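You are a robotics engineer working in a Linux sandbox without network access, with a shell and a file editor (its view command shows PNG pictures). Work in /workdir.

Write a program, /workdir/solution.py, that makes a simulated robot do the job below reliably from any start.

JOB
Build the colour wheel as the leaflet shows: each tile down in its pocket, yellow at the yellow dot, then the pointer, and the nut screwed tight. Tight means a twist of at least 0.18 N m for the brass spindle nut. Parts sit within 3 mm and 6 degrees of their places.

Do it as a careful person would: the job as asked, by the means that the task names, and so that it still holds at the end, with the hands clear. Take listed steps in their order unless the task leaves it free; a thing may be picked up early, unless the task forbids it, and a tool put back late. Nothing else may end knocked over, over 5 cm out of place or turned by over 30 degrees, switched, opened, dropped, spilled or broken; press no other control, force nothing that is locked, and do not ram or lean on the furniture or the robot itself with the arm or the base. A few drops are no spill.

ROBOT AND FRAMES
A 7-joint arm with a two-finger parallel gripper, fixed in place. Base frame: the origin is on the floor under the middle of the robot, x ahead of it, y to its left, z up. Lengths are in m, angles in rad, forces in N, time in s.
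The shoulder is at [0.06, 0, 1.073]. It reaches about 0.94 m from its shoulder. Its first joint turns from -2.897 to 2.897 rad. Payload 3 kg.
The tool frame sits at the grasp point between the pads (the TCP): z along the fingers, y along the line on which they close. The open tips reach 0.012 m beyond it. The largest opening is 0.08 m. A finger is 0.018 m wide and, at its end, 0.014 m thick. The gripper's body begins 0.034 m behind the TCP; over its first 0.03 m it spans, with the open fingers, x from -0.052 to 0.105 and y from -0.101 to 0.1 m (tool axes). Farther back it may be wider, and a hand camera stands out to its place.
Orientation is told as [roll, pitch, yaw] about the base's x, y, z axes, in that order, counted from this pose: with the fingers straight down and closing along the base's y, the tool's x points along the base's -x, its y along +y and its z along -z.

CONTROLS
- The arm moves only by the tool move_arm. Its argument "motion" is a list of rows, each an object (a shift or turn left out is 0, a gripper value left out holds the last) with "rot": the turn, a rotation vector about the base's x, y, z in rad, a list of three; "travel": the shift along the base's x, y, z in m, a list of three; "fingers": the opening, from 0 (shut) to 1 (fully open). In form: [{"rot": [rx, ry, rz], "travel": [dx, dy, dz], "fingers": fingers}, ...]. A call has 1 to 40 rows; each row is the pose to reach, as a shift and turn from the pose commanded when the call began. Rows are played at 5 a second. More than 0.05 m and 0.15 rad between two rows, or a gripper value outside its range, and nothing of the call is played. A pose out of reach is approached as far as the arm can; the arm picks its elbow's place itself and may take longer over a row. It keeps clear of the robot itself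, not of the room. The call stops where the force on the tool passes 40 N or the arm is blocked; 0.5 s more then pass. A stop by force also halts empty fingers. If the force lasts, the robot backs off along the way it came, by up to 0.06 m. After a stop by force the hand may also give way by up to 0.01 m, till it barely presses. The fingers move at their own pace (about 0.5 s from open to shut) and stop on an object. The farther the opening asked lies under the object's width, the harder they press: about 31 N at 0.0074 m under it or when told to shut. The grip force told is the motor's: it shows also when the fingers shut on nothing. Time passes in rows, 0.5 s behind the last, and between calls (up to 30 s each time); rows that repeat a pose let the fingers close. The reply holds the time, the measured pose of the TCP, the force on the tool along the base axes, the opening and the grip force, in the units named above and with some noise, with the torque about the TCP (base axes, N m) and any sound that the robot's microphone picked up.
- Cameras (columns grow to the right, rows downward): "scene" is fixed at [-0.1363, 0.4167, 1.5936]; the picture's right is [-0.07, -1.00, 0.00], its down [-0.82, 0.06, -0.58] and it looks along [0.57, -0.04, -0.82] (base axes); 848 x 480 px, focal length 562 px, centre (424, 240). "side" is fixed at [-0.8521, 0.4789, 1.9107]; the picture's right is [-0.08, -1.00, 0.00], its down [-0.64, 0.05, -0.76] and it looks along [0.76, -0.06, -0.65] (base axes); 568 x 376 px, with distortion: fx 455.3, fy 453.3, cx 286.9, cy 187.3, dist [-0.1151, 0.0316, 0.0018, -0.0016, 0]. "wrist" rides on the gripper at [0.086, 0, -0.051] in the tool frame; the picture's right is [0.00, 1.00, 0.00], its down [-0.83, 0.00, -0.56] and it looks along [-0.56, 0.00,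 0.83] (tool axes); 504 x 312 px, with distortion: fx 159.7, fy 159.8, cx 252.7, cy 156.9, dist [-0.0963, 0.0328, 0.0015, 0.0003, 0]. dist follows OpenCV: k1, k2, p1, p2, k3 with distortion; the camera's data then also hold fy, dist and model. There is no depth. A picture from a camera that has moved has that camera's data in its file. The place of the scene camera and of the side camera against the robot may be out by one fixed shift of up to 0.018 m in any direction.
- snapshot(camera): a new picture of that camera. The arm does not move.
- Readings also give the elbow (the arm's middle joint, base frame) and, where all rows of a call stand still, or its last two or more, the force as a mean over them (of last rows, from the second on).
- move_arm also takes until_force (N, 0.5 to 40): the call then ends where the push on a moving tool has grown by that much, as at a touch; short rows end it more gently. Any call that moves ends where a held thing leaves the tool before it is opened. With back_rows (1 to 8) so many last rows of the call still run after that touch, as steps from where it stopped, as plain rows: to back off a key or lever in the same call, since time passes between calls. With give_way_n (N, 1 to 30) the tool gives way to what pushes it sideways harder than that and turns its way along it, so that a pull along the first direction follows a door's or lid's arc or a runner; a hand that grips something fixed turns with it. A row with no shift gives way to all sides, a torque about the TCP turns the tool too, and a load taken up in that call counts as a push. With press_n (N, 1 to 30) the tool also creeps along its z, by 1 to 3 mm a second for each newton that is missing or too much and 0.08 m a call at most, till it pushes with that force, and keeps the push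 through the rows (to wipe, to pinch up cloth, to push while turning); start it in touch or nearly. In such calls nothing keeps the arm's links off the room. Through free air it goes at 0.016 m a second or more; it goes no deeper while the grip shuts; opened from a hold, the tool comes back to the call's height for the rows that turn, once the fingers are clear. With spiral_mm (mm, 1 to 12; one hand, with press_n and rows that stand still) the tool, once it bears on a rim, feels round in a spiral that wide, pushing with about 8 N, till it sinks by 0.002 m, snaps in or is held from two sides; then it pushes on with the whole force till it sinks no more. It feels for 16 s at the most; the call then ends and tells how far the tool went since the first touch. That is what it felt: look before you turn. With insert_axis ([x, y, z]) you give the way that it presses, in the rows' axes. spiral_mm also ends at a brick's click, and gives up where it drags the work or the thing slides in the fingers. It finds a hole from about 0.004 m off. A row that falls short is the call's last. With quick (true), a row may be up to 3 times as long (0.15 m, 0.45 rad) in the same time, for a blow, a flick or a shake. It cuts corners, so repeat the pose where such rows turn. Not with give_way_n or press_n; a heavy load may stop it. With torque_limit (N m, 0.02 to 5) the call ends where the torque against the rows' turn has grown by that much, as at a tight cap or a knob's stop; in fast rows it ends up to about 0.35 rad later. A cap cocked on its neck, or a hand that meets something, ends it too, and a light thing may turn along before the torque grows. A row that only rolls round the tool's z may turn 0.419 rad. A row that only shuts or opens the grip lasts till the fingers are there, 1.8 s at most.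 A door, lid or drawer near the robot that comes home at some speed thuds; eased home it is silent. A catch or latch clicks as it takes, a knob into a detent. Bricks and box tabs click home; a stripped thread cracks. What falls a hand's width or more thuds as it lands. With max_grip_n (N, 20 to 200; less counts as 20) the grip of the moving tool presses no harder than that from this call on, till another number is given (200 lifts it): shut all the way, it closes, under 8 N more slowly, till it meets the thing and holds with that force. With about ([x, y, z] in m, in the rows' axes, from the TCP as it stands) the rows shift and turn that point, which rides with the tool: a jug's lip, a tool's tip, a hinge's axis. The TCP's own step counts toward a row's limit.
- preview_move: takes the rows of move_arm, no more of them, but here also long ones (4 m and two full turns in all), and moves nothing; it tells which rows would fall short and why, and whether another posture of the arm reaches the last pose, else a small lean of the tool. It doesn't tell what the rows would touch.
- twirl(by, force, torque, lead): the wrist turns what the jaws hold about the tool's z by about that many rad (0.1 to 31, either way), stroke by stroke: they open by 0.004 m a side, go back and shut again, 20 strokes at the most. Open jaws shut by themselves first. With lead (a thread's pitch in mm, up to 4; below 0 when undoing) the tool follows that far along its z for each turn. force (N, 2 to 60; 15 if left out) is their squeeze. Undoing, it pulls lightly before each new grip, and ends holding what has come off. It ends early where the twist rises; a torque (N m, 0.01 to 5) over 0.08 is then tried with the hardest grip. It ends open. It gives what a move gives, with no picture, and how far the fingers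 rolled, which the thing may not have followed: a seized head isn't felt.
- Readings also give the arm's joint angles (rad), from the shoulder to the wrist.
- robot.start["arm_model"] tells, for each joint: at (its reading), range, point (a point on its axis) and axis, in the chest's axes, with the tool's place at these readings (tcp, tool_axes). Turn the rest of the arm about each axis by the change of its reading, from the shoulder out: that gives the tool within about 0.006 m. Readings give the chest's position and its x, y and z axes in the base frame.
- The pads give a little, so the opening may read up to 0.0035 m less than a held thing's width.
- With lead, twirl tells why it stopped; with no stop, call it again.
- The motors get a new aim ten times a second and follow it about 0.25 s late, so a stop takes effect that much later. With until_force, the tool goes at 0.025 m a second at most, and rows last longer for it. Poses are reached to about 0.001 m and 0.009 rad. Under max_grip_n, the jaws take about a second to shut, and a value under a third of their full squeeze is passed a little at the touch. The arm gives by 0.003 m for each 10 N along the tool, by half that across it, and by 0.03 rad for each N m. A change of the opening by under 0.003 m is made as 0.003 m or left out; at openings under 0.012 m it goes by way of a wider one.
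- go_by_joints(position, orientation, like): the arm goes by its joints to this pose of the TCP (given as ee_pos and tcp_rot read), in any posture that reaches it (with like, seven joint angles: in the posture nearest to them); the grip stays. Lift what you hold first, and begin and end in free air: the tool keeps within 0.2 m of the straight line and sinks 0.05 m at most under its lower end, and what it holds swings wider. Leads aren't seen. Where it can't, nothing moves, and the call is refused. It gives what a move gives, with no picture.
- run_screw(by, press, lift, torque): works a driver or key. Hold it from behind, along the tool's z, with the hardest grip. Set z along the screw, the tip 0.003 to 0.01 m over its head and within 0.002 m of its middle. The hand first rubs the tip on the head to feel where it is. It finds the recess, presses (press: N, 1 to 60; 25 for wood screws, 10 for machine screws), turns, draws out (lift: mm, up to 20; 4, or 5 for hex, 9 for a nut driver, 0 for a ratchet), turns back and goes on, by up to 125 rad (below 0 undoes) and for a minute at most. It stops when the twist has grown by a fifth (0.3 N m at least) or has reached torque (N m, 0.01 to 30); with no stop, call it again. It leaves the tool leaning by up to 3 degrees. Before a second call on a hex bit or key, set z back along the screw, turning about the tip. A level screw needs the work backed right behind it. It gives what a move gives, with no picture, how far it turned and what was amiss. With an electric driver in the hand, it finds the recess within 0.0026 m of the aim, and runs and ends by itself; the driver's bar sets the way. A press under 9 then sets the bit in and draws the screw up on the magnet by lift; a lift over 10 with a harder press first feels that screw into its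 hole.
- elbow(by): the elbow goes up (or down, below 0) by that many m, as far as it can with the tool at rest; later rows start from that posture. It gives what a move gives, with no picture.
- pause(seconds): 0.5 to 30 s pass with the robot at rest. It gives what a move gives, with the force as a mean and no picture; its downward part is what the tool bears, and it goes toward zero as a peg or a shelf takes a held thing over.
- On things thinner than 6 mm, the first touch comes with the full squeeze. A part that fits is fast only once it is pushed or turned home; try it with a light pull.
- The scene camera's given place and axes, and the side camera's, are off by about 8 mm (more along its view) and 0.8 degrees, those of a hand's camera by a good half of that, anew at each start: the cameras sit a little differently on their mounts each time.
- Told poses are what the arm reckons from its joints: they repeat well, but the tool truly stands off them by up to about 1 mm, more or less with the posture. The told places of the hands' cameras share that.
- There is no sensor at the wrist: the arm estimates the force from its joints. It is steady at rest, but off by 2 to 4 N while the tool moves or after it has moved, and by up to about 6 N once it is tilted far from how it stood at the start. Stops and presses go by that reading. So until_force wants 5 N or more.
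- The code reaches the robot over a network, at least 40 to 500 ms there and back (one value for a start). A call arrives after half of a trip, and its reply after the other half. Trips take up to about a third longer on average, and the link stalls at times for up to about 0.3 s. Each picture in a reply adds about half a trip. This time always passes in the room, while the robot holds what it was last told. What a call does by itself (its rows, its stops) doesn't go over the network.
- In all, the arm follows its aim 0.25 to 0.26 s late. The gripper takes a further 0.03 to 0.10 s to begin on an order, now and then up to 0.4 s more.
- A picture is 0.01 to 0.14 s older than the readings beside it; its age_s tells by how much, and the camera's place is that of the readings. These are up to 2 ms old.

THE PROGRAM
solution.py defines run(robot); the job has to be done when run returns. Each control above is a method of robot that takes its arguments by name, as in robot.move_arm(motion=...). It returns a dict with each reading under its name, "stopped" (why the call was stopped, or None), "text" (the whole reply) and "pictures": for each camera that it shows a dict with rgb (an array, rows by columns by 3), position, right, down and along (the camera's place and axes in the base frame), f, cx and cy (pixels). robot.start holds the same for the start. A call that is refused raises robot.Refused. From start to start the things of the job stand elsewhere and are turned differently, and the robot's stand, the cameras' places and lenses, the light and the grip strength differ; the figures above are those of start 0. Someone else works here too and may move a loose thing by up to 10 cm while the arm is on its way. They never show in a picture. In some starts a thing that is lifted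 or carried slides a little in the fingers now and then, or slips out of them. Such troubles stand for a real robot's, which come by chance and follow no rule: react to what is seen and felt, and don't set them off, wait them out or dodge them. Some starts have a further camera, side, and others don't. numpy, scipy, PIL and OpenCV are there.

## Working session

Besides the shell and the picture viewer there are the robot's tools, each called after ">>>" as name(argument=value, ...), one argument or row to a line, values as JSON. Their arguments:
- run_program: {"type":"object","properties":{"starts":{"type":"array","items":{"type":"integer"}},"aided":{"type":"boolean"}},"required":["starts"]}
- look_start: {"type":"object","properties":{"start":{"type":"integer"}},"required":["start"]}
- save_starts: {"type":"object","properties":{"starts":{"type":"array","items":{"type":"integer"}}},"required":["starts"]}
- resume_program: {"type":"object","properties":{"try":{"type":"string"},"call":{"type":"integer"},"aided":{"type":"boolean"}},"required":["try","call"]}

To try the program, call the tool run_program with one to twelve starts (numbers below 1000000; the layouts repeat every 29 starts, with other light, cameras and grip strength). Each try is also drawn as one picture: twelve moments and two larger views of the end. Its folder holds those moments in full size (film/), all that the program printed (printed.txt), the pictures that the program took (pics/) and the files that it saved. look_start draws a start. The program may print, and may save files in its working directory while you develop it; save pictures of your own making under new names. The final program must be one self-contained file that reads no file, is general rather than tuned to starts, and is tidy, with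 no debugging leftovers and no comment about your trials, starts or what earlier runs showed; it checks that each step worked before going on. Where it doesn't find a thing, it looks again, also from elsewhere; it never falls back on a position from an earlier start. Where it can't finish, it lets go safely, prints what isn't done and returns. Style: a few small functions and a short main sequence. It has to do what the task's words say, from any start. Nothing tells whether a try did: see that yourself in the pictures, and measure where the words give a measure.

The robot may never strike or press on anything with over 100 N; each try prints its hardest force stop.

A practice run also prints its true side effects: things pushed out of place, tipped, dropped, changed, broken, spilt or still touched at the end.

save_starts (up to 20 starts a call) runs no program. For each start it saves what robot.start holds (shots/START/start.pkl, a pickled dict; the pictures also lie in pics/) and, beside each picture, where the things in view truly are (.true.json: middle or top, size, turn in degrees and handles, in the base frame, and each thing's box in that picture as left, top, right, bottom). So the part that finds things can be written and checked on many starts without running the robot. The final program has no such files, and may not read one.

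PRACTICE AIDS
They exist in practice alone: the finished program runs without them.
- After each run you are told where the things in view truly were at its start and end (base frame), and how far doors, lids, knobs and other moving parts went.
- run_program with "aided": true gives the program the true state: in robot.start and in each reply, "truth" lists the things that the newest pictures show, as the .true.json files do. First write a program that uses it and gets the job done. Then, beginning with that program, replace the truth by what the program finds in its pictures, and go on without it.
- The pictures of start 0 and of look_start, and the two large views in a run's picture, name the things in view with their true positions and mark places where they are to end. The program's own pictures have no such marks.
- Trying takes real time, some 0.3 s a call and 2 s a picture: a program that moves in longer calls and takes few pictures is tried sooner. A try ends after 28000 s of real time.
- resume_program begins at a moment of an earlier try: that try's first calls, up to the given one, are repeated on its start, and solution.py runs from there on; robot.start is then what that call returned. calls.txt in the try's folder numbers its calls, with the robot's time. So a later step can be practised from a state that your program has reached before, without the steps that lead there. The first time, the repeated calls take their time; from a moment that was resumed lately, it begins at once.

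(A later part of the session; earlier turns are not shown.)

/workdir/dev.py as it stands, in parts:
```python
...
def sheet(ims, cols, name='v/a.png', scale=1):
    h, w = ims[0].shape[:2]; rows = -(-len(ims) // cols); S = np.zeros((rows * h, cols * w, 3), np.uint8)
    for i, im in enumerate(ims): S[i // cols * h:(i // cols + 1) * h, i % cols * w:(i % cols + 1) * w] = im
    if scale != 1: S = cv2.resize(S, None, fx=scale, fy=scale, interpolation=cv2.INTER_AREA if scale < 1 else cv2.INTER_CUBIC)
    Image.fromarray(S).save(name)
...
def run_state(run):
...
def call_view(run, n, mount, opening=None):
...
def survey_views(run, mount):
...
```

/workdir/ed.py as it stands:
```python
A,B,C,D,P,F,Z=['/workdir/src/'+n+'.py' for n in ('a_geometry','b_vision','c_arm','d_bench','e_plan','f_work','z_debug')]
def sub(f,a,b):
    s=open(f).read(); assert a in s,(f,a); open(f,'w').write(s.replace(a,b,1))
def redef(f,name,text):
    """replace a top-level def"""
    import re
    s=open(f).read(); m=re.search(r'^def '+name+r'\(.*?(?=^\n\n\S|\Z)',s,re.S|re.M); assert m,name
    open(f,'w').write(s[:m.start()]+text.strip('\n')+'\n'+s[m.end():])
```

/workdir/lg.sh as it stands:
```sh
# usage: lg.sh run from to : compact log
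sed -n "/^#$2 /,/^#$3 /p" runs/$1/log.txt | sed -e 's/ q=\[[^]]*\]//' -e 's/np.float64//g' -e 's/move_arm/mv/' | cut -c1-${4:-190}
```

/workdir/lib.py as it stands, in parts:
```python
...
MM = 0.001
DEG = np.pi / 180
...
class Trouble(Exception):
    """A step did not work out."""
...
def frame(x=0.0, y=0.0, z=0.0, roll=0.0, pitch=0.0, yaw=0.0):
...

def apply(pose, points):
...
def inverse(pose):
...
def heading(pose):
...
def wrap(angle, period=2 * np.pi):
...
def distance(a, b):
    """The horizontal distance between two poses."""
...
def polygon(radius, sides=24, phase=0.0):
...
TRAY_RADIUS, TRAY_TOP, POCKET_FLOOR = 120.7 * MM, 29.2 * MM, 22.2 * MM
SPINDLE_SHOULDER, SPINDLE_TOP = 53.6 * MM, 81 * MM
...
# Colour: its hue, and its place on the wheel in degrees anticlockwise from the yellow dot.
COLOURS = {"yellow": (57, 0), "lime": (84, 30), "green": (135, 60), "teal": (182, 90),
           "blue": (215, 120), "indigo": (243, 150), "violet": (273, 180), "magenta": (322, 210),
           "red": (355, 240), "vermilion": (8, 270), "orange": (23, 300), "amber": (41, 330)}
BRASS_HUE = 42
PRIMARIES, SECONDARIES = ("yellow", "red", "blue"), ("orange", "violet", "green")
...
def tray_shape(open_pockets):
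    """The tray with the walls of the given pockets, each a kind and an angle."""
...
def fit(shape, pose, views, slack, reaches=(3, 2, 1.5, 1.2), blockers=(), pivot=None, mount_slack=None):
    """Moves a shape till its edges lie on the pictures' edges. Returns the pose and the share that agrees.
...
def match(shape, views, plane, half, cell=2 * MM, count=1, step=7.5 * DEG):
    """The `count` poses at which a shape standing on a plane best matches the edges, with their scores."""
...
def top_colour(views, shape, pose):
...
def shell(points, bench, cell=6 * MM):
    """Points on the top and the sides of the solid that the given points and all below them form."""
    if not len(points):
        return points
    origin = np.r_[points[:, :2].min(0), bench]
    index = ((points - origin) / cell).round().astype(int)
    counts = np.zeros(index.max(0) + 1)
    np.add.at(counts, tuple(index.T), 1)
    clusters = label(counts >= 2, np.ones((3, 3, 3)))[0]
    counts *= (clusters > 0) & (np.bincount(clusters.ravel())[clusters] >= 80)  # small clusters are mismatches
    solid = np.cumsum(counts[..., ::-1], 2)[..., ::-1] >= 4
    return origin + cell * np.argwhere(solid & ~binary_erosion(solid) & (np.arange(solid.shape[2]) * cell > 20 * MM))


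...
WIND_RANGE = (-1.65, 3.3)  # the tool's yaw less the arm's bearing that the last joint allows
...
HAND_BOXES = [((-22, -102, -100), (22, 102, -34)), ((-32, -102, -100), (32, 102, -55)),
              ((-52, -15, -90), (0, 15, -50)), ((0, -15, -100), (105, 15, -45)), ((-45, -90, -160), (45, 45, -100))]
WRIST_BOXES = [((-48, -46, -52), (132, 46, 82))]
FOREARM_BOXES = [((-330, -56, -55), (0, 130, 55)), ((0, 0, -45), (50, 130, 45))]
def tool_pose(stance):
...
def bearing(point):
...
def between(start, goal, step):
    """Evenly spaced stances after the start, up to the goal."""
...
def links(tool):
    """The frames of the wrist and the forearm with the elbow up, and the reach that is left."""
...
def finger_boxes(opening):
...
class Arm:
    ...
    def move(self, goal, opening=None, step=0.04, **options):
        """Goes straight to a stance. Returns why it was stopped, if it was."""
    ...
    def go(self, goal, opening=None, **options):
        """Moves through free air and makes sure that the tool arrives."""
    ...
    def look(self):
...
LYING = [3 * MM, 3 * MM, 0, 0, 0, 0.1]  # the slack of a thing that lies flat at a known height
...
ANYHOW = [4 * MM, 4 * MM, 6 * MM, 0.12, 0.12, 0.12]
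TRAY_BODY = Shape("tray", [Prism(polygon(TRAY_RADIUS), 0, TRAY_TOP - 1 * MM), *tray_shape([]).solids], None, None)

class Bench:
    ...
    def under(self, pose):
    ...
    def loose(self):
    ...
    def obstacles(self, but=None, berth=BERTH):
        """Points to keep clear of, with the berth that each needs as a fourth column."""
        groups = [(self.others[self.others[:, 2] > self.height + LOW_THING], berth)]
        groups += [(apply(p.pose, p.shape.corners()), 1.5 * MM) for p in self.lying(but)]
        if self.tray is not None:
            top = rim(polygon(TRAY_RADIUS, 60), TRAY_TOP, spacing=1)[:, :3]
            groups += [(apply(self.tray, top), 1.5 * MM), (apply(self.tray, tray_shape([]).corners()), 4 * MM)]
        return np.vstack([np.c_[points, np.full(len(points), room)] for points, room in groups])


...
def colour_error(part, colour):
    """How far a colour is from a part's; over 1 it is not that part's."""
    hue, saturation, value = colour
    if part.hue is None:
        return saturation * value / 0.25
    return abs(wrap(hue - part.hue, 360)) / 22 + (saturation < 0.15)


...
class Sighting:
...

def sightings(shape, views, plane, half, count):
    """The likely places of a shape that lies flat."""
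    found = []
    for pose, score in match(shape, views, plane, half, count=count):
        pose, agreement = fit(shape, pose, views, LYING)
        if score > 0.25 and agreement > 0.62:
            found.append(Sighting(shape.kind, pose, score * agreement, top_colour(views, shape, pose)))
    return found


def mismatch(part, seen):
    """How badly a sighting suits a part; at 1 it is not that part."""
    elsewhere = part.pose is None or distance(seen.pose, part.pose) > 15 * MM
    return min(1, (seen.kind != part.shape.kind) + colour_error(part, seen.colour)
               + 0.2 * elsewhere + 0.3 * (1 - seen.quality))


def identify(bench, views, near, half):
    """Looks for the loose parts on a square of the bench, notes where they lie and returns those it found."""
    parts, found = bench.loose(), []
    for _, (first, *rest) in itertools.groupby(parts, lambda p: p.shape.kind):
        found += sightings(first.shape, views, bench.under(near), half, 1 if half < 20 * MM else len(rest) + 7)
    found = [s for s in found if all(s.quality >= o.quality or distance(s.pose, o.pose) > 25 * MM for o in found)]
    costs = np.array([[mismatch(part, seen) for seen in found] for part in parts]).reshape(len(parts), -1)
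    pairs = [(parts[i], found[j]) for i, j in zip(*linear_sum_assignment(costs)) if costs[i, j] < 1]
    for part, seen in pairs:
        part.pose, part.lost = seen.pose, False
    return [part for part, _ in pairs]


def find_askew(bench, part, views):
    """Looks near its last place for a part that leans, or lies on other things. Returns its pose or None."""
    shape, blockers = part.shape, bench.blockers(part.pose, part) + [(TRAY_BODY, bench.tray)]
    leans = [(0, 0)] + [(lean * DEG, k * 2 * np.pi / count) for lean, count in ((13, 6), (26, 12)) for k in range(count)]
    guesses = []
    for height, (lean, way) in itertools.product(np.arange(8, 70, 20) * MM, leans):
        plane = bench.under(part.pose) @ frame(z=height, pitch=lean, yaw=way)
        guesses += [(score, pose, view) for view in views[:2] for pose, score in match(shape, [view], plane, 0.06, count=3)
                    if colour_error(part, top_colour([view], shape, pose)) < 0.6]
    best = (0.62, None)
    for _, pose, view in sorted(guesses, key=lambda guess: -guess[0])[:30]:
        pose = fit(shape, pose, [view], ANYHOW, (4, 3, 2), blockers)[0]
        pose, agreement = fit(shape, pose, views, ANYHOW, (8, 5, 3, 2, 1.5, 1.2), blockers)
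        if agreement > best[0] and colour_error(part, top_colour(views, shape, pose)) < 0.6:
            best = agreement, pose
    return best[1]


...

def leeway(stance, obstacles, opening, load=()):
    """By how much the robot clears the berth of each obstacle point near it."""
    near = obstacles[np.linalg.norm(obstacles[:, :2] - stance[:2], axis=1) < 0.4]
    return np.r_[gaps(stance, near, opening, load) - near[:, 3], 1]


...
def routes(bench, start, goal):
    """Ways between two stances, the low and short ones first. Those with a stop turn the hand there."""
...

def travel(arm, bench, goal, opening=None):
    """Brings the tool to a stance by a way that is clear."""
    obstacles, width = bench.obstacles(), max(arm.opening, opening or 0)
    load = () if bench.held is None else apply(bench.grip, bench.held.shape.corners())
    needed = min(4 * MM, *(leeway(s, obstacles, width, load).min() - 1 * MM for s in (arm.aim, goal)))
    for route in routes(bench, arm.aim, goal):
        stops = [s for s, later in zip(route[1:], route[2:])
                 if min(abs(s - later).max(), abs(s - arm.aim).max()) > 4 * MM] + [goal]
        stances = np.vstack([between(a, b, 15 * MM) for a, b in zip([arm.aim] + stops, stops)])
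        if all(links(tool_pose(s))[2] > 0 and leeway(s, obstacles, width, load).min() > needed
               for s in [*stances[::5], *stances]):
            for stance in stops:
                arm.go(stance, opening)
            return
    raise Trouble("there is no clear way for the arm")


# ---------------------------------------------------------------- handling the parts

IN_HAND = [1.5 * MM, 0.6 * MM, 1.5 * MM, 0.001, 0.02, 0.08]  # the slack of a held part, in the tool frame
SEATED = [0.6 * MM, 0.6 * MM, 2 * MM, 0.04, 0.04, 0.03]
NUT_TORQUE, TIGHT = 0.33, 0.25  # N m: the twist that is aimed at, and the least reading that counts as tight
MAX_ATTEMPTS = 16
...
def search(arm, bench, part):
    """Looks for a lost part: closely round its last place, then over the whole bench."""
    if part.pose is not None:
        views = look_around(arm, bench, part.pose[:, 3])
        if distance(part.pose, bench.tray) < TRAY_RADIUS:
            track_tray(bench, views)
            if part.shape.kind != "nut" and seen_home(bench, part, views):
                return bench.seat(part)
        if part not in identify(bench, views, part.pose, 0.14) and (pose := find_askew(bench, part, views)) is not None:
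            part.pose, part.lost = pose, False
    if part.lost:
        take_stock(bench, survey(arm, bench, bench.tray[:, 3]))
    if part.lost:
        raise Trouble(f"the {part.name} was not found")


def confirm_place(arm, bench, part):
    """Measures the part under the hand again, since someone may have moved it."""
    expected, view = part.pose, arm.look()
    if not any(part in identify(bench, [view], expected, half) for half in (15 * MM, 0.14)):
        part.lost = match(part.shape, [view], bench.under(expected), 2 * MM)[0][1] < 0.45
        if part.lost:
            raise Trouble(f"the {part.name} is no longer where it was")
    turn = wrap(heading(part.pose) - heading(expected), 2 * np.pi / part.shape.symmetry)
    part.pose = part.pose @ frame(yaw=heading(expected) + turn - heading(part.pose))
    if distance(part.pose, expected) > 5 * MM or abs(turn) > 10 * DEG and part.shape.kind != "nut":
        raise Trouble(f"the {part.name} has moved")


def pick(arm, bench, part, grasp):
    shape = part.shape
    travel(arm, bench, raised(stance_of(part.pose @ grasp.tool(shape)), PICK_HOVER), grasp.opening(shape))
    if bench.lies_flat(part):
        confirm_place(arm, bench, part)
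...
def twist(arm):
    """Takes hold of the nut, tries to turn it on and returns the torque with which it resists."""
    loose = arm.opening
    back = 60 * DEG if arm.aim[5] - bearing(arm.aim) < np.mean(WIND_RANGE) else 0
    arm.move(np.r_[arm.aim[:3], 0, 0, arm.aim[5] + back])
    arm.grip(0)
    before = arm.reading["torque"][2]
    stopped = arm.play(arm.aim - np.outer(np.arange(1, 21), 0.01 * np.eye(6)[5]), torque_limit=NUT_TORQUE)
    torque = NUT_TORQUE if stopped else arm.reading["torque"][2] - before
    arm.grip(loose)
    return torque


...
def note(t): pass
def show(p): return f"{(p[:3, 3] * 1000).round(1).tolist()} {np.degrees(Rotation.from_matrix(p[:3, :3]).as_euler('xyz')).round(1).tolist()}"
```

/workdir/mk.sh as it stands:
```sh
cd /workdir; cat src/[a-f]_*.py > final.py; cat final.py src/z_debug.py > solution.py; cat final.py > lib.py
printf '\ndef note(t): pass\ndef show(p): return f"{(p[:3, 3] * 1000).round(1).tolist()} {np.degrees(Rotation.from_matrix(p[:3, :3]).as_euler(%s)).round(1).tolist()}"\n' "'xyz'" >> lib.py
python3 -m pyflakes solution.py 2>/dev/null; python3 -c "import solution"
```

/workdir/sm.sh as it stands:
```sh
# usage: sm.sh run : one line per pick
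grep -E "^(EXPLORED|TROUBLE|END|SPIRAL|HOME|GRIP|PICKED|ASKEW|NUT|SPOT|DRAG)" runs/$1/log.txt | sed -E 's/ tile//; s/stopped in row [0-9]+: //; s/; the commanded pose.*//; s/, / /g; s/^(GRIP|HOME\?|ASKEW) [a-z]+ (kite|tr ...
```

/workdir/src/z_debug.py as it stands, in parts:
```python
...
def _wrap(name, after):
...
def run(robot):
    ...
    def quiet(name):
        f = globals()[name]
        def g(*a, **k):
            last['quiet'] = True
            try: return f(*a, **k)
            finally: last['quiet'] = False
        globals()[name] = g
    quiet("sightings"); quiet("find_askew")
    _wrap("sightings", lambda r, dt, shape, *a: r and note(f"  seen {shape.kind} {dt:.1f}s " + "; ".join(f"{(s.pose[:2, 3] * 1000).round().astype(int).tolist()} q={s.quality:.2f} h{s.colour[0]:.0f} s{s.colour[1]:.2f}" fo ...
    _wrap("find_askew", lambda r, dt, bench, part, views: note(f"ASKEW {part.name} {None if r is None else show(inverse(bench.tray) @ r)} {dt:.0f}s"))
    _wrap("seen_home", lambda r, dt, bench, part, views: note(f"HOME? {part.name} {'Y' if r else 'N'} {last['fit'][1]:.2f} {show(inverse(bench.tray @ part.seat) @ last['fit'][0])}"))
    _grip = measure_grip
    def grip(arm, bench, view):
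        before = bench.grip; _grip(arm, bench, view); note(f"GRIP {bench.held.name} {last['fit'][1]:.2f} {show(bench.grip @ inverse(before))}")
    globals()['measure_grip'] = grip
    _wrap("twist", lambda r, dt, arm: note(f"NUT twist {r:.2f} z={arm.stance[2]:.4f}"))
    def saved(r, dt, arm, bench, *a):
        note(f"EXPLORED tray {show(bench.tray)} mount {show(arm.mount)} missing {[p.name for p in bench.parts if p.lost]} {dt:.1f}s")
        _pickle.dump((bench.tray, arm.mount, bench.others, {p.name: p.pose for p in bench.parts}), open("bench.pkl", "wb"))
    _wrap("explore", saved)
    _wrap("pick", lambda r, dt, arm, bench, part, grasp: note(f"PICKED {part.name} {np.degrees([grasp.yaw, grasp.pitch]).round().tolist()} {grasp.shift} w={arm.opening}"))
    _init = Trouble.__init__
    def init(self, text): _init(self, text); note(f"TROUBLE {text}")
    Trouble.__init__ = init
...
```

```bash
cd /workdir; python3 - <<'E'
from ed import *
sub(A,'''COLOURS = {"yellow": (57, 0), "lime": (84, 30), "green": (135, 60), "teal": (182, 90),
           "blue": (215, 120), "indigo": (243, 150), "violet": (273, 180), "magenta": (322, 210),
           "red": (355, 240), "vermilion": (8, 270), "orange": (23, 300), "amber": (41, 330)}
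BRASS_HUE = 42''','''COLOURS = {"yellow": (56, 0), "lime": (81, 30), "green": (131, 60), "teal": (181, 90),
           "blue": (216, 120), "indigo": (243, 150), "violet": (277, 180), "magenta": (326, 210),
           "red": (359, 240), "vermilion": (8, 270), "orange": (22, 300), "amber": (38, 330)}
BRASS_HUE = 40''')
sub(D,'return abs(wrap(hue - part.hue, 360)) / 22 + (saturation < 0.15)','return (wrap(hue - part.hue, 360) / 20) ** 2 + (saturation < 0.15)')
redef(D,'sightings','''
def sightings(bench, shape, views, near, half, count):
    """The likely places of a shape that lies flat on the bench."""
    found = []
    for pose, score in match(shape, views, bench.under(near), half, count=count):
        if score > 0.25 and distance(pose, bench.tray) > TRAY_RADIUS:
            pose, agreement = fit(shape, pose, views, LYING, blockers=[(TRAY_BODY, bench.tray)])
            if agreement > 0.62:
                found.append(Sighting(shape.kind, pose, score * agreement, top_colour(views, shape, pose)))
    return found
''')
redef(D,'mismatch','''
def mismatch(part, seen):
    """How badly a sighting suits a part; at 1 it is not that part."""
    if seen.kind != part.shape.kind or not part.lost and distance(seen.pose, part.pose) > 15 * MM:
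        return 1
    return min(1, colour_error(part, seen.colour) + 0.3 * part.lost + 0.5 * (1 - seen.quality))
''')
redef(D,'identify','''
def identify(bench, views, near, half):
    """Looks for the lost parts on a square of the bench, and notes where they lie."""
    parts, found = bench.loose(), []
    for _, (first, *rest) in itertools.groupby(parts, lambda p: p.shape.kind):
        found += sightings(bench, first.shape, views, near, half, len(rest) + 7)
    found = [s for s in found if all(s.quality >= o.quality or distance(s.pose, o.pose) > 25 * MM for o in found)]
    costs = np.array([[mismatch(part, seen) for seen in found] for part in parts]).reshape(len(parts), -1)
    for i, j in zip(*linear_sum_assignment(costs)):
        if costs[i, j] < 1 and parts[i].lost:
            parts[i].pose, parts[i].lost = found[j].pose, False
''')
sub(D,'''def find_askew(''','''def can_rest(bench, shape, pose):
    """Whether a pose is free of the bench and of the tray's bottom."""
    corners = apply(pose, shape.corners())
    over_tray = np.linalg.norm(corners[:, :2] - bench.tray[:2, 3], axis=1) < TRAY_RADIUS - 4 * MM
    return (corners[:, 2] > bench.height + over_tray * POCKET_FLOOR - 1 * MM).all()


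def find_askew(''')
sub(D,'if agreement > best[0] and colour_error','if agreement > best[0] and can_rest(bench, shape, pose) and colour_error')
sub(D,'''        guesses += [(score, pose, view) for view in views[:2] for pose, score in match(shape, [view], plane, 0.06, count=3)
                    if colour_error(part, top_colour([view], shape, pose)) < 0.6]''','''        guesses += [(score, pose, view) for view in views[:2] for pose, score in match(shape, [view], plane, 0.06, count=3)
                    if colour_error(part, top_colour([view], shape, pose)) < 0.5]''')
sub(D,'top_colour(views, shape, pose)) < 0.6:','top_colour(views, shape, pose)) < 0.5:')
sub(F,'''        if part not in identify(bench, views, part.pose, 0.14) and (pose := find_askew(bench, part, views)) is not None:
''','''        identify(bench, views, part.pose, 0.14)
        if part.lost and (pose := find_askew(bench, part, views)) is not None:
''')
redef(F,'confirm_place','''
def confirm_place(arm, bench, part):
    """Measures the part under the hand again, since someone may have moved it."""
    expected, view = part.pose, arm.look()
    pose, agreement = fit(part.shape, expected, [view], LYING, (4, 3, 2, 1.5, 1.2))
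    part.lost = agreement < 0.75
    if part.lost:
        identify(bench, [view], expected, 0.14)
    if part.lost and agreement < 0.5:
        raise Trouble(f"the {part.name} is no longer where it was")
    if part.pose is expected:
        part.pose, part.lost = pose, False
    turn = wrap(heading(part.pose) - heading(expected), 2 * np.pi / part.shape.symmetry)
    part.pose = part.pose @ frame(yaw=heading(expected) + turn - heading(part.pose))
    if distance(part.pose, expected) > 5 * MM or abs(turn) > 10 * DEG and part.shape.kind != "nut":
        raise Trouble(f"the {part.name} has moved")
''')
sub(F,'NUT_TORQUE, TIGHT = 0.33, 0.25','NUT_TORQUE, TIGHT = 0.31, 0.25')
sub(F,'''    back = 60 * DEG if arm.aim[5] - bearing(arm.aim) < np.mean(WIND_RANGE) else 0
    arm.move(np.r_[arm.aim[:3], 0, 0, arm.aim[5] + back])
''','')
sub(F,'torque = NUT_TORQUE if stopped else','torque = NUT_TORQUE if stopped and "torque" in stopped else')
sub(Z,'lambda r, dt, shape, *a: r and','lambda r, dt, bench, shape, *a: r and')
E
sh mk.sh; for r in 26 8 7 4 2; do sh sm.sh 016_start$r 700 | grep -E "TROUBLE|HOME. N" | grep -v -i "amber\|vermilion" | cut -c1-520; done; grep -h "HOME.* N " runs/016_start{7,8,2,6}/log.txt
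```

```text
PICKED green triangle [320.0 0.0] 0 w=0.0129 | GRIP 0.16 [0.0 -0.0 0.0] [0.0 0.0 0.0] | TROUBLE the green triangle has shifted in the fingers | SPOT [687.8 -136.3 740.1] [0.0 0.0 44.1] 1.1s | TROUBLE the green triangle has moved | 
PICKED green triangle [230.0 0.0] 0 w=0.0129 | GRIP 0.35 [-0.0 -0.0 0.0] [0.0 0.0 -0.0] | TROUBLE the green triangle has shifted in the fingers | SPOT [627.2 -156.7 740.1] [0.0 0.0 33.1] 1.7s | 
PICKED orange triangle [180.0 0.0] 0 w=0.0129 | GRIP 0.76 [-0.2 0.1 -1.0] [0.0 0.1 0.2] | HOME? Y 0.99 [0.4 0.0 -0.7] [0.0 -0.1 0.3] | TROUBLE the green triangle has moved | 
PICKED red kite [30.0 0.0] 0 w=0.013 | GRIP 0.90 [0.3 0.8 -0.2] [-0.0 -0.7 -0.6] | HOME? Y 0.91 [0.3 -0.1 -0.3] [-0.2 0.3 0.4] | TROUBLE the violet triangle has moved | TROUBLE the fingers shut to 0.0 mm which is not the orange triangle | ASKEW None 27s | 
PICKED red kite [50.0 0.0] 0 w=0.0127 | GRIP 0.89 [0.6 -0.1 -0.6] [0.0 -0.3 -0.2] | HOME? Y 0.87 [0.6 -0.1 -0.5] [-0.1 0.2 0.0] | TROUBLE the violet triangle has moved | 
PICKED blue kite [0.0 0.0] 0 w=0.0129 | GRIP 0.90 [-0.3 0.2 -0.4] [0.0 -0.3 -4.3] | HOME? Y 0.88 [-0.0 -0.4 -0.2] [-0.5 0.4 0.1] | TROUBLE the fingers shut to 0.0 mm which is not the yellow kite | 
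PICKED violet triangle [180.0 0.0] 0 w=0.0129 | TROUBLE the arm did not get there (the held thing left the tool | 
PICKED blue kite [180.0 0.0] 0 w=0.0124 | GRIP 0.84 [0.4 0.4 -0.3] [-0.0 -0.1 -0.2] | HOME? Y 0.94 [0.0 0.2 -0.5] [-0.2 0.3 -0.1] | TROUBLE the yellow kite has moved | TROUBLE the yellow kite has moved | 
PICKED red kite [0.0 0.0] 0 w=0.0126 | GRIP 0.95 [-0.3 -0.3 -0.5] [0.0 -0.6 0.4] | HOME? Y 0.83 [0.5 -0.2 -0.6] [-0.6 0.3 -0.8] | TROUBLE the orange triangle is no longer where it was | ASKEW None 24s | 
HOME? violet triangle tile N 0.89 [0.6, 0.2, -1.1] [-0.3, 2.6, 0.2]
HOME? orange triangle tile N 0.84 [0.7, -0.1, -0.6] [0.2, 2.7, -0.1]
HOME? yellow ring tile N 0.76 [1.1, 0.7, 0.7] [-0.7, -2.6, -0.3]
HOME? amber ring tile N 0.84 [0.4, 0.1, 2.4] [1.8, -4.6, 0.1]
HOME? magenta ring tile N 0.60 [0.5, -0.1, 1.0] [-0.8, -0.1, 0.8]
```

```bash
cd /workdir; python3 - <<'E'
from ed import *
redef(F,'is_home','''
def is_home(bench, part, pose):
    miss, corners = inverse(bench.tray @ part.seat) @ pose, part.shape.corners()
    turn = wrap(heading(miss), 2 * np.pi / part.shape.symmetry)
    return (np.linalg.norm(miss[:3, 3]) < 2.3 * MM and (apply(miss, corners) - corners)[:, 2].max() < 3 * MM
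            and (abs(turn) < 4 * DEG or part.shape.kind == "nut"))
''')
E
sh mk.sh; grep -B4 "GRIP green" runs/016_start26/log.txt | grep -E "snap|fit"; grep -B16 -m1 "ASKEW" runs/016_start2/log.txt | grep -E "snap|seen|PLAN"; grep -m1 -A200 "ASKEW" runs/016_start2/log.txt | grep -m1 "PLAN orange tri"
```

```text
#119 snap wrist
  fit triangle ag=0.18 d=[0.2, -0.1, 0.2] [-0.0, -0.0, -0.7]
  fit triangle ag=0.16 d=[0.2, -0.1, 0.3] [-0.0, -0.0, -0.2]
#139 snap wrist
  fit triangle ag=0.29 d=[0.1, 0.2, 0.3] [0.0, -0.0, -0.5]
  fit triangle ag=0.35 d=[-0.9, -0.4, 0.6] [-0.1, 0.1, 2.7]
#178 snap wrist
  fit triangle ag=0.86 d=[-0.2, 0.1, 0.3] [0.0, -0.3, 0.0]
  fit triangle ag=0.86 d=[-0.2, 0.1, 0.3] [0.0, -0.3, -0.0]
#231 snap wrist
  fit ring ag=0.82 d=[-1.2, -0.1, 1.1] [-0.2, -0.3, 0.8]
  fit ring ag=0.83 d=[-1.1, -0.0, 1.1] [-0.1, -0.2, 0.8]
PLAN orange triangle tile [604.5, -125.2, 739.9] [0.0, 0.0, -134.9] (180, 0) 1.4s
#104 snap wrist
  seen nut 0.1s [600, -64] q=0.93 h42 s0.68; [673, -241] q=0.22 h24 s0.48
#108 snap wrist
#110 snap wrist
#113 snap wrist
  seen nut 0.2s [601, -63] q=0.92 h42 s0.70
PLAN orange triangle tile [860.9, -108.6, 739.9] [0.0, 0.0, 48.3] (10, 0.028) 0.4s
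```

```bash
cd /workdir; cat > t40.py <<'E'
from dev import *
run='016_start26'; b,m=run_state(run); p=[q for q in b.parts if q.name=='green triangle tile'][0]
ims=[]
for n in (119,139,178):
    v=call_view(run,n,m); ims.append(cv2.resize(v.rgb[60:300,130:370],(400,400),interpolation=cv2.INTER_CUBIC))
sheet(ims,3)
E
rm -f v/a.png; python3 t40.py; sh lg.sh 016_start26 111 119 | cut -c1-150
```

```text
#111 mv 11  t=202.2 p=[0.5683, -0.1795, 0.8283] r=[0.003, -0.014, 1.154] F=[-0.9, 2.1, -3.2] Tz=-0.09 w=0.0367  
#112 mv 11  t=205.1 p=[0.5657, -0.3583, 0.8269] r=[0.002, 0.003, 2.655] F=[0.3, 1.0, -0.9] Tz=-0.24 w=0.0367  
#113 snap wrist
  seen triangle 0.1s [565, -358] q=0.74 h126 s0.58
#114 mv 1  t=206.6 p=[0.5659, -0.3586, 0.7984] r=[0.002, -0.003, 2.642] F=[1.8, -0.2, -1.7] Tz=-0.26 w=0.0367  
#115 mv 1 {'until_force': 8} t=208.5 p=[0.5658, -0.3581, 0.7673] r=[0.002, -0.003, 2.641] F=[2.2, 0.0, 0.7] Tz=-0.01 w=0.0367  
#116 mv 1  t=209.6 p=[0.5658, -0.358, 0.7672] r=[0.002, -0.003, 2.641] F=[2.2, 0.0, 0.6] Tz=-0.01 w=0.0129  
#117 mv 4  t=211.1 p=[0.5654, -0.3581, 0.8279] r=[0.002, -0.002, 2.642] F=[1.1, -0.6, -2.0] Tz=-0.38 w=0.0129  
PICKED green triangle tile [320.0, 0.0] 0 w=0.0129
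#118 mv 17  t=215.4 p=[0.6438, 0.0412, 0.8309] r=[0.0, -0.002, 0.352] F=[2.3, -1.7, -1.9] Tz=-0.17 w=0.0129  
#119 snap wrist
```

View /workdir/v/a.png

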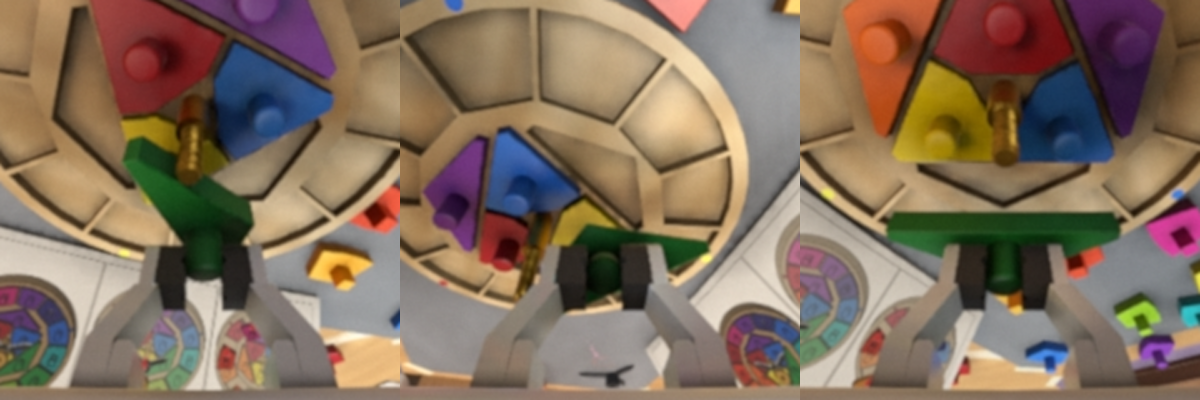

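```bash
cd /workdir; python3 - <<'E'
from ed import *
redef(C,'gaps','''
def gaps(stance, points, opening, load=None):
    """How far each point is from the robot and from its load, which is a shape and its pose in the tool frame."""
    tool = tool_pose(stance)
    wrist, forearm, _ = links(tool)
    nearest = np.full(len(points), np.inf)
    for pose, boxes in ((tool, [*HAND_BOXES, *finger_boxes(opening)]), (wrist, WRIST_BOXES), (forearm, FOREARM_BOXES)):
        local = ((points[:, :3] - pose[:3, 3]) @ pose[:3, :3] / MM).T
        for low, high in boxes:
            nearest = np.minimum(nearest, sum((x - np.clip(x, a, b)) ** 2 for x, a, b in zip(local, low, high)))
    nearest = np.sqrt(nearest) * MM
    for solid in load[0].solids if load else ():
        local = apply(inverse(tool @ load[1]), points[:, :3])
        nearest = np.minimum(nearest, (local @ solid.normals.T - solid.offsets).max(1))
    return nearest
''')
sub(P,'def leeway(stance, obstacles, opening, load=()):','def leeway(stance, obstacles, opening, load=None):')
redef(P,'travel','''
def travel(arm, bench, goal, opening=None):
    """Brings the tool to a stance by a way that is clear. Only near its ends may the way be cramped."""
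    obstacles, width = bench.obstacles(), max(arm.opening, opening or 0)
    load = bench.held and (bench.held.shape, bench.grip)
    ends = [(s[:2], leeway(s, obstacles, width, load).min() - 1 * MM) for s in (arm.aim, goal)]

    def is_clear(stance, widening):
        needed = min(7 * MM, *(room + widening * np.linalg.norm(stance[:2] - end) for end, room in ends))
        return links(tool_pose(stance))[2] > 0 and leeway(stance, obstacles, width, load).min() > needed

    for widening, route in itertools.product((0.2, 0.02), routes(bench, arm.aim, goal)):
        stops = [s for s, later in zip(route[1:], route[2:])
                 if min(abs(s - later).max(), abs(s - arm.aim).max()) > 4 * MM] + [goal]
        stances = np.vstack([between(a, b, 12 * MM) for a, b in zip([arm.aim] + stops, stops)])
        if all(is_clear(stance, widening) for stance in [*stances[::5], *stances]):
            for stance in stops:
                arm.go(stance, opening)
            return
    raise Trouble("there is no clear way for the arm")
''')
sub(D,'apply(self.tray, tray_shape([]).corners()), 4 * MM','apply(self.tray, SPINDLE), 4 * MM')
sub(D,'''TRAY_BODY =''','''SPINDLE = np.array([[x, y, z] for x, y in polygon(4 * MM, 8) for z in np.linspace(SPINDLE_SHOULDER, SPINDLE_TOP, 4)])
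TRAY_BODY =''')
sub(Z,'''    _wrap("twist"''','''    _wrap("travel", lambda r, dt, *a: dt > 2 and note(f"SLOWROUTE {dt:.0f}s"))
    _wrap("twist"''')
E
sh mk.sh
```

```text
(no output)
```

>>> run_program(
  starts=[0,3,26,1,9,11],
)

```text
start 0: the program ran to its end; ended at 1262 s after 718 calls; force stops 0; side effects: none; picture: runs/017_start0/film.png
truly, at the start (base frame, m): yellow ring tile middle [0.25, 0.498, 0.754], turned -63.0 degrees; amber ring tile middle [0.416, 0.53, 0.754], turned -36.0 degrees; orange ring tile middle [0.188, 0.42, 0.754], turned -37.0 degrees; vermilion ring tile middle [0.367, 0.467, 0.754], turned -53.0 degrees; red ring tile middle [0.268, 0.689, 0.754], turned -167.0 degrees; magenta ring tile middle [0.304, 0.437, 0.754], turned -50.0 degrees; violet ring tile middle [0.235, 0.6, 0.754], turned -39.0 degrees; indigo ring tile middle [0.247, 0.369, 0.754], turned 44.0 degrees; blue ring tile middle [0.499, 0.744, 0.754], turned -132.0 degrees; teal ring tile middle [0.189, 0.547, 0.754], turned -40.0 degrees; green ring tile middle [0.13, 0.492, 0.754], turned -160.0 degrees; lime ring tile middle [0.327, 0.58, 0.754], turned -98.0 degrees; yellow kite tile middle [0.59, 0.17, 0.754], turned 140.0 degrees; orange triangle tile middle [0.699, 0.131, 0.754], turned -71.0 degrees; red kite tile middle [0.651, 0.259, 0.754], turned -57.0 degrees; violet triangle tile middle [0.598, -0.025, 0.754], turned -33.0 degrees
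truly, at the end (base frame, m): yellow ring tile middle [0.537, 0.396, 0.776], turned -44.0 degrees; amber ring tile middle [0.416, 0.53, 0.754], turned -36.0 degrees; orange ring tile middle [0.563, 0.307, 0.776], turned -104.0 degrees; vermilion ring tile middle [0.367, 0.467, 0.754], turned -53.0 degrees; red ring tile middle [0.498, 0.241, 0.776], turned -164.0 degrees; magenta ring tile middle [0.304, 0.437, 0.754], turned -50.0 degrees; violet ring tile middle [0.409, 0.263, 0.776], turned 136.0 degrees; indigo ring tile middle [0.247, 0.369, 0.754], turned 44.0 degrees; blue ring tile middle [0.499, 0.744, 0.754], turned -132.0 degrees; teal ring tile middle [0.189, 0.547, 0.754], turned -40.0 degrees; green ring tile middle [0.448, 0.418, 0.776], turned 16.0 degrees; lime ring tile middle [0.327, 0.58, 0.754], turned -98.0 degrees; yellow kite tile middle [0.498, 0.356, 0.776], turned -44.0 degrees; orange triangle tile middle [0.524, 0.317, 0.776], turned -104.0 degrees; red kite tile middle [0.483, 0.295, 0.776], turned -164.0 degrees; violet triangle tile middle [0.436, 0.291, 0.776], turned 136.0 degrees
the blue ring tile was not found; trying again
the blue ring tile was not found; trying again
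the blue ring tile was not found; trying again
the blue ring tile was not found; trying again
the blue ring tile was not found; trying again
the blue ring tile was not found; trying again
the blue ring tile was not found; trying again
the blue ring tile was not found; trying again
the blue ring tile was not found; trying again
the blue ring tile was not found; trying again
the blue ring tile was not found; trying again
the blue ring tile was not found; trying again
the blue ring tile was not found; trying again
the blue ring tile was not found; trying again
the blue ring tile was not found; trying again
the blue ring tile was not found; trying again
Stopping: the blue ring tile could not be put in its place
Not done: blue ring tile, amber ring tile, vermilion ring tile, magenta ring tile, indigo ring tile, teal ring tile, lime ring tile, pointer, nut

start 3: the program ran to its end; ended at 1014 s after 453 calls; force stops 0; side effects: none; picture: runs/017_start3/film.png
truly, at the start (base frame, m): yellow ring tile middle [0.284, 0.454, 0.754], turned -55.0 degrees; amber ring tile middle [0.45, 0.499, 0.754], turned -45.0 degrees; orange ring tile middle [0.22, 0.419, 0.754], turned -53.0 degrees; vermilion ring tile middle [0.363, 0.483, 0.754], turned 37.0 degrees; red ring tile middle [0.442, 0.735, 0.754], turned 4.0 degrees; magenta ring tile middle [0.338, 0.373, 0.754], turned -64.0 degrees; violet ring tile middle [0.31, 0.657, 0.754], turned 104.0 degrees; indigo ring tile middle [0.286, 0.317, 0.754], turned 18.0 degrees; blue ring tile middle [0.487, 0.666, 0.754], turned 42.0 degrees; teal ring tile middle [0.213, 0.519, 0.754], turned -51.0 degrees; green ring tile middle [0.133, 0.49, 0.754], turned -157.0 degrees; lime ring tile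 middle [0.301, 0.549, 0.754], turned 123.0 degrees; yellow kite tile middle [0.631, 0.14, 0.754], turned -62.0 degrees; orange triangle tile middle [0.783, 0.079, 0.754], turned 29.0 degrees; red kite tile middle [0.714, 0.184, 0.754], turned -38.0 degrees; violet triangle tile middle [0.604, -0.001, 0.754], turned 86.0 degrees
truly, at the end (base frame, m): yellow ring tile middle [0.574, 0.361, 0.776], turned -46.0 degrees; amber ring tile middle [0.598, 0.32, 0.776], turned -76.0 degrees; orange ring tile middle [0.598, 0.272, 0.776], turned -105.0 degrees; vermilion ring tile middle [0.573, 0.23, 0.776], turned -136.0 degrees; red ring tile middle [0.532, 0.207, 0.776], turned -165.0 degrees; magenta ring tile middle [0.485, 0.207, 0.776], turned 165.0 degrees; violet ring tile middle [0.443, 0.231, 0.776], turned 135.0 degrees; indigo ring tile middle [0.42, 0.272, 0.776], turned 105.0 degrees; blue ring tile middle [0.419, 0.32, 0.776], turned 75.0 degrees; teal ring tile middle [0.444, 0.362, 0.776], turned 45.0 degrees; green ring tile middle [0.486, 0.385, 0.776], turned 15.0 degrees; lime ring tile middle [0.532, 0.385, 0.776], turned -15.0 degrees; yellow kite tile middle [0.534, 0.322, 0.776], turned -45.0 degrees; orange triangle tile middle [0.56, 0.282, 0.776], turned -106.0 degrees; red kite tile middle [0.518, 0.261, 0.776], turned -165.0 degrees; violet triangle tile middle [0.471, 0.259, 0.776], turned 135.0 degrees
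The colour wheel is built and the nut is tight.

start 26: the program ran to its end; ended at 859 s after 431 calls; force stops 0; side effects: none; picture: runs/017_start26/film.png
truly, at the start (base frame, m): yellow ring tile middle [0.543, 0.277, 0.754], turned 12.0 degrees; amber ring tile middle [0.709, 0.187, 0.754], turned 90.0 degrees; orange ring tile middle [0.455, 0.302, 0.754], turned -134.0 degrees; vermilion ring tile middle [0.639, 0.167, 0.754], turned -96.0 degrees; red ring tile middle [0.889, 0.309, 0.754], turned -125.0 degrees; magenta ring tile middle [0.562, 0.191, 0.754], turned -82.0 degrees; violet ring tile middle [0.641, 0.416, 0.754], turned -118.0 degrees; indigo ring tile middle [0.484, 0.2, 0.754], turned -68.0 degrees; blue ring tile middle [0.759, 0.343, 0.754], turned -59.0 degrees; teal ring tile middle [0.574, 0.345, 0.754], turned -95.0 degrees; green ring tile middle [0.495, 0.409, 0.754], turned 126.0 degrees; lime ring tile middle [0.631, 0.305, 0.754], turned 91.0 degrees; yellow kite tile middle [0.594, -0.207, 0.754], turned -94.0 degrees; orange triangle tile middle [0.637, -0.357, 0.754], turned 101.0 degrees; red kite tile middle [0.686, -0.227, 0.754], turned -84.0 degrees; violet triangle tile middle [0.485, -0.295, 0.754], turned -103.0 degrees
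truly, at the end (base frame, m): yellow ring tile middle [0.711, -0.001, 0.776], turned -91.0 degrees; amber ring tile middle [0.698, -0.047, 0.776], turned -120.0 degrees; orange ring tile middle [0.664, -0.08, 0.776], turned -151.0 degrees; vermilion ring tile middle [0.618, -0.092, 0.776], turned 179.0 degrees; red ring tile middle [0.572, -0.08, 0.776], turned 150.0 degrees; magenta ring tile middle [0.539, -0.046, 0.776], turned 120.0 degrees; violet ring tile middle [0.527, 0.0, 0.776], turned 89.0 degrees; indigo ring tile middle [0.54, 0.046, 0.776], turned 60.0 degrees; blue ring tile middle [0.574, 0.08, 0.776], turned 30.0 degrees; teal ring tile middle [0.62, 0.092, 0.776], turned -1.0 degrees; green ring tile middle [0.666, 0.079, 0.776], turned -30.0 degrees; lime ring tile middle [0.699, 0.044, 0.776], turned -61.0 degrees; yellow kite tile middle [0.655, -0.001, 0.776], turned -89.0 degrees; orange triangle tile middle [0.645, -0.046, 0.776], turned -150.0 degrees; red kite tile middle [0.6, -0.032, 0.776], turned 150.0 degrees; violet triangle tile middle [0.566, 0.0, 0.776], turned 89.0 degrees
The colour wheel is built and the nut is tight.

start 1: the program ran to its end; ended at 954 s after 491 calls; force stops 0; side effects: none; picture: runs/017_start1/film.png
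truly, at the start (base frame, m): yellow ring tile middle [0.312, 0.558, 0.754], turned -60.0 degrees; amber ring tile middle [0.468, 0.615, 0.754], turned -50.0 degrees; orange ring tile middle [0.261, 0.505, 0.754], turned -11.0 degrees; vermilion ring tile middle [0.422, 0.561, 0.754], turned -3.0 degrees; red ring tile middle [0.326, 0.777, 0.754], turned -5.0 degrees; magenta ring tile middle [0.365, 0.515, 0.754], turned -142.0 degrees; violet ring tile middle [0.305, 0.656, 0.754], turned -49.0 degrees; indigo ring tile middle [0.321, 0.444, 0.754], turned -23.0 degrees; blue ring tile middle [0.488, 0.735, 0.754], turned -103.0 degrees; teal ring tile middle [0.238, 0.718, 0.754], turned 103.0 degrees; green ring tile middle [0.17, 0.598, 0.754], turned -158.0 degrees; lime ring tile middle [0.368, 0.614, 0.754], turned -45.0 degrees; yellow kite tile middle [0.636, 0.248, 0.754], turned -47.0 degrees; orange triangle tile middle [0.814, 0.174, 0.754], turned -75.0 degrees; red kite tile middle [0.71, 0.297, 0.754], turned -18.0 degrees; violet triangle tile middle [0.65, 0.086, 0.754], turned -50.0 degrees
truly, at the end (base frame, m): yellow ring tile middle [0.609, 0.47, 0.776], turned -44.0 degrees; amber ring tile middle [0.633, 0.429, 0.776], turned -74.0 degrees; orange ring tile middle [0.634, 0.381, 0.776], turned -104.0 degrees; vermilion ring tile middle [0.611, 0.339, 0.776], turned -135.0 degrees; red ring tile middle [0.57, 0.315, 0.776], turned -164.0 degrees; magenta ring tile middle [0.522, 0.314, 0.776], turned 166.0 degrees; violet ring tile middle [0.481, 0.338, 0.776], turned 136.0 degrees; indigo ring tile middle [0.456, 0.379, 0.776], turned 105.0 degrees; blue ring tile middle [0.456, 0.426, 0.776], turned 76.0 degrees; teal ring tile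 middle [0.479, 0.468, 0.776], turned 46.0 degrees; green ring tile middle [0.52, 0.492, 0.776], turned 16.0 degrees; lime ring tile middle [0.568, 0.493, 0.776], turned -14.0 degrees; yellow kite tile middle [0.57, 0.429, 0.776], turned -44.0 degrees; orange triangle tile middle [0.596, 0.39, 0.776], turned -104.0 degrees; red kite tile middle [0.555, 0.369, 0.776], turned -164.0 degrees; violet triangle tile middle [0.508, 0.365, 0.776], turned 136.0 degrees
the pointer does not seem to sit right; trying again
The colour wheel is built and the nut is tight.

start 9: the program ran to its end; ended at 943 s after 445 calls; force stops 0; side effects: none; picture: runs/017_start9/film.png
truly, at the start (base frame, m): yellow ring tile middle [0.199, 0.535, 0.754], turned -44.0 degrees; amber ring tile middle [0.35, 0.576, 0.754], turned -40.0 degrees; orange ring tile middle [0.153, 0.474, 0.754], turned -47.0 degrees; vermilion ring tile middle [0.324, 0.501, 0.754], turned -68.0 degrees; red ring tile middle [0.281, 0.801, 0.754], turned -22.0 degrees; magenta ring tile middle [0.276, 0.45, 0.754], turned -29.0 degrees; violet ring tile middle [0.171, 0.711, 0.754], turned -3.0 degrees; indigo ring tile middle [0.196, 0.415, 0.754], turned -47.0 degrees; blue ring tile middle [0.419, 0.743, 0.754], turned 37.0 degrees; teal ring tile middle [0.087, 0.542, 0.754], turned -47.0 degrees; green ring tile middle [0.034, 0.599, 0.754], turned 152.0 degrees; lime ring tile middle [0.223, 0.61, 0.754], turned 156.0 degrees; yellow kite tile middle [0.565, 0.217, 0.754], turned -84.0 degrees; orange triangle tile middle [0.677, 0.161, 0.754], turned -24.0 degrees; red kite tile middle [0.633, 0.292, 0.754], turned -35.0 degrees; violet triangle tile middle [0.653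, 0.026, 0.754], turned -117.0 degrees
truly, at the end (base frame, m): yellow ring tile middle [0.501, 0.426, 0.776], turned -44.0 degrees; amber ring tile middle [0.526, 0.385, 0.776], turned -74.0 degrees; orange ring tile middle [0.527, 0.337, 0.776], turned -104.0 degrees; vermilion ring tile middle [0.504, 0.296, 0.776], turned -134.0 degrees; red ring tile middle [0.462, 0.271, 0.776], turned -164.0 degrees; magenta ring tile middle [0.415, 0.27, 0.776], turned 166.0 degrees; violet ring tile middle [0.373, 0.294, 0.776], turned 136.0 degrees; indigo ring tile middle [0.349, 0.335, 0.776], turned 106.0 degrees; blue ring tile middle [0.349, 0.382, 0.776], turned 76.0 degrees; teal ring tile middle [0.372, 0.423, 0.776], turned 46.0 degrees; green ring tile middle [0.413, 0.448, 0.776], turned 16.0 degrees; lime ring tile middle [0.46, 0.448, 0.776], turned -14.0 degrees; yellow kite tile middle [0.463, 0.386, 0.776], turned -44.0 degrees; orange triangle tile middle [0.489, 0.347, 0.776], turned -104.0 degrees; red kite tile middle [0.447, 0.325, 0.776], turned -164.0 degrees; violet triangle tile middle [0.401, 0.322, 0.776], turned 136.0 degrees
The colour wheel is built and the nut is tight.

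start 11: the program ran to its end; ended at 921 s after 450 calls; force stops 0; side effects: none; picture: runs/017_start11/film.png
truly, at the start (base frame, m): yellow ring tile middle [0.611, 0.265, 0.754], turned -84.0 degrees; amber ring tile middle [0.882, 0.282, 0.754], turned -32.0 degrees; orange ring tile middle [0.539, 0.318, 0.754], turned -68.0 degrees; vermilion ring tile middle [0.7, 0.197, 0.754], turned -128.0 degrees; red ring tile middle [0.854, 0.376, 0.754], turned -84.0 degrees; magenta ring tile middle [0.624, 0.182, 0.754], turned -97.0 degrees; violet ring tile middle [0.72, 0.421, 0.754], turned -30.0 degrees; indigo ring tile middle [0.533, 0.217, 0.754], turned -71.0 degrees; blue ring tile middle [0.764, 0.326, 0.754], turned -93.0 degrees; teal ring tile middle [0.618, 0.373, 0.754], turned -64.0 degrees; green ring tile middle [0.539, 0.399, 0.754], turned -136.0 degrees; lime ring tile middle [0.698, 0.31, 0.754], turned -98.0 degrees; yellow kite tile middle [0.642, -0.208, 0.754], turned 158.0 degrees; orange triangle tile middle [0.695, -0.316, 0.754], turned -90.0 degrees; red kite tile middle [0.735, -0.208, 0.754], turned -105.0 degrees; violet triangle tile middle [0.554, -0.317, 0.754], turned -93.0 degrees
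truly, at the end (base frame, m): yellow ring tile middle [0.762, 0.002, 0.776], turned -90.0 degrees; amber ring tile middle [0.75, -0.044, 0.776], turned -120.0 degrees; orange ring tile middle [0.716, -0.078, 0.776], turned -150.0 degrees; vermilion ring tile middle [0.67, -0.091, 0.776], turned -180.0 degrees; red ring tile middle [0.624, -0.078, 0.776], turned 150.0 degrees; magenta ring tile middle [0.591, -0.045, 0.776], turned 120.0 degrees; violet ring tile middle [0.578, 0.001, 0.776], turned 90.0 degrees; indigo ring tile middle [0.591, 0.046, 0.776], turned 60.0 degrees; blue ring tile middle [0.624, 0.081, 0.776], turned 30.0 degrees; teal ring tile middle [0.67, 0.093, 0.776], turned 0.0 degrees; green ring tile middle [0.716, 0.081, 0.776], turned -30.0 degrees; lime ring tile middle [0.75, 0.048, 0.776], turned -60.0 degrees; yellow kite tile middle [0.706, 0.001, 0.776], turned -89.0 degrees; orange triangle tile middle [0.697, -0.044, 0.776], turned -150.0 degrees; red kite tile middle [0.653, -0.03, 0.776], turned 150.0 degrees; violet triangle tile middle [0.617, 0.001, 0.776], turned 90.0 degrees
the arm did not get there (stopped in row 2: the held thing left the tool; the commanded pose is now the measured one); trying again
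The colour wheel is built and the nut is tight.
```

```bash
cd /workdir; cat > t40.py <<'E'
from dev import *
run='017_start0'; b,m=run_state(run); p=[q for q in b.parts if q.name=='blue ring tile'][0]; b.height=b.tray[2,3]
vs=survey_views(run,m); pose=frame(.499,.744,b.height,yaw=(-132+90)*DEG)
(q,s),=match(p.shape,vs,b.under(pose),15*MM); print(s,show(q),fit(p.shape,q,vs,LYING)[1])
print([ (round(match(p.shape,[v],b.under(pose),4*MM)[0][1],2)) for v in vs])
ims=[cv2.resize(vs[i].rgb,(400,248)) for i in (0,1,2,13,12,11)]
sheet(ims,3)
E
rm -f v/a.png; python3 t40.py
```

```text
0.55264854 [500.0, 745.0, 740.9] [0.0, 0.0, -37.5] 0.5415084687130406
[np.float32(0.85), np.float32(0.0), np.float32(0.0), np.float32(0.39), np.float32(0.29), np.float32(0.02), np.float32(0.0), np.float32(0.0), np.float32(0.41), np.float32(0.29), np.float32(0.26), np.float32(0.67), np.float32(0.88), np.float32(0.88), np.float32(0.0), np.float32(0.32), np.float32(0.0), np.float32(0.0)]
```

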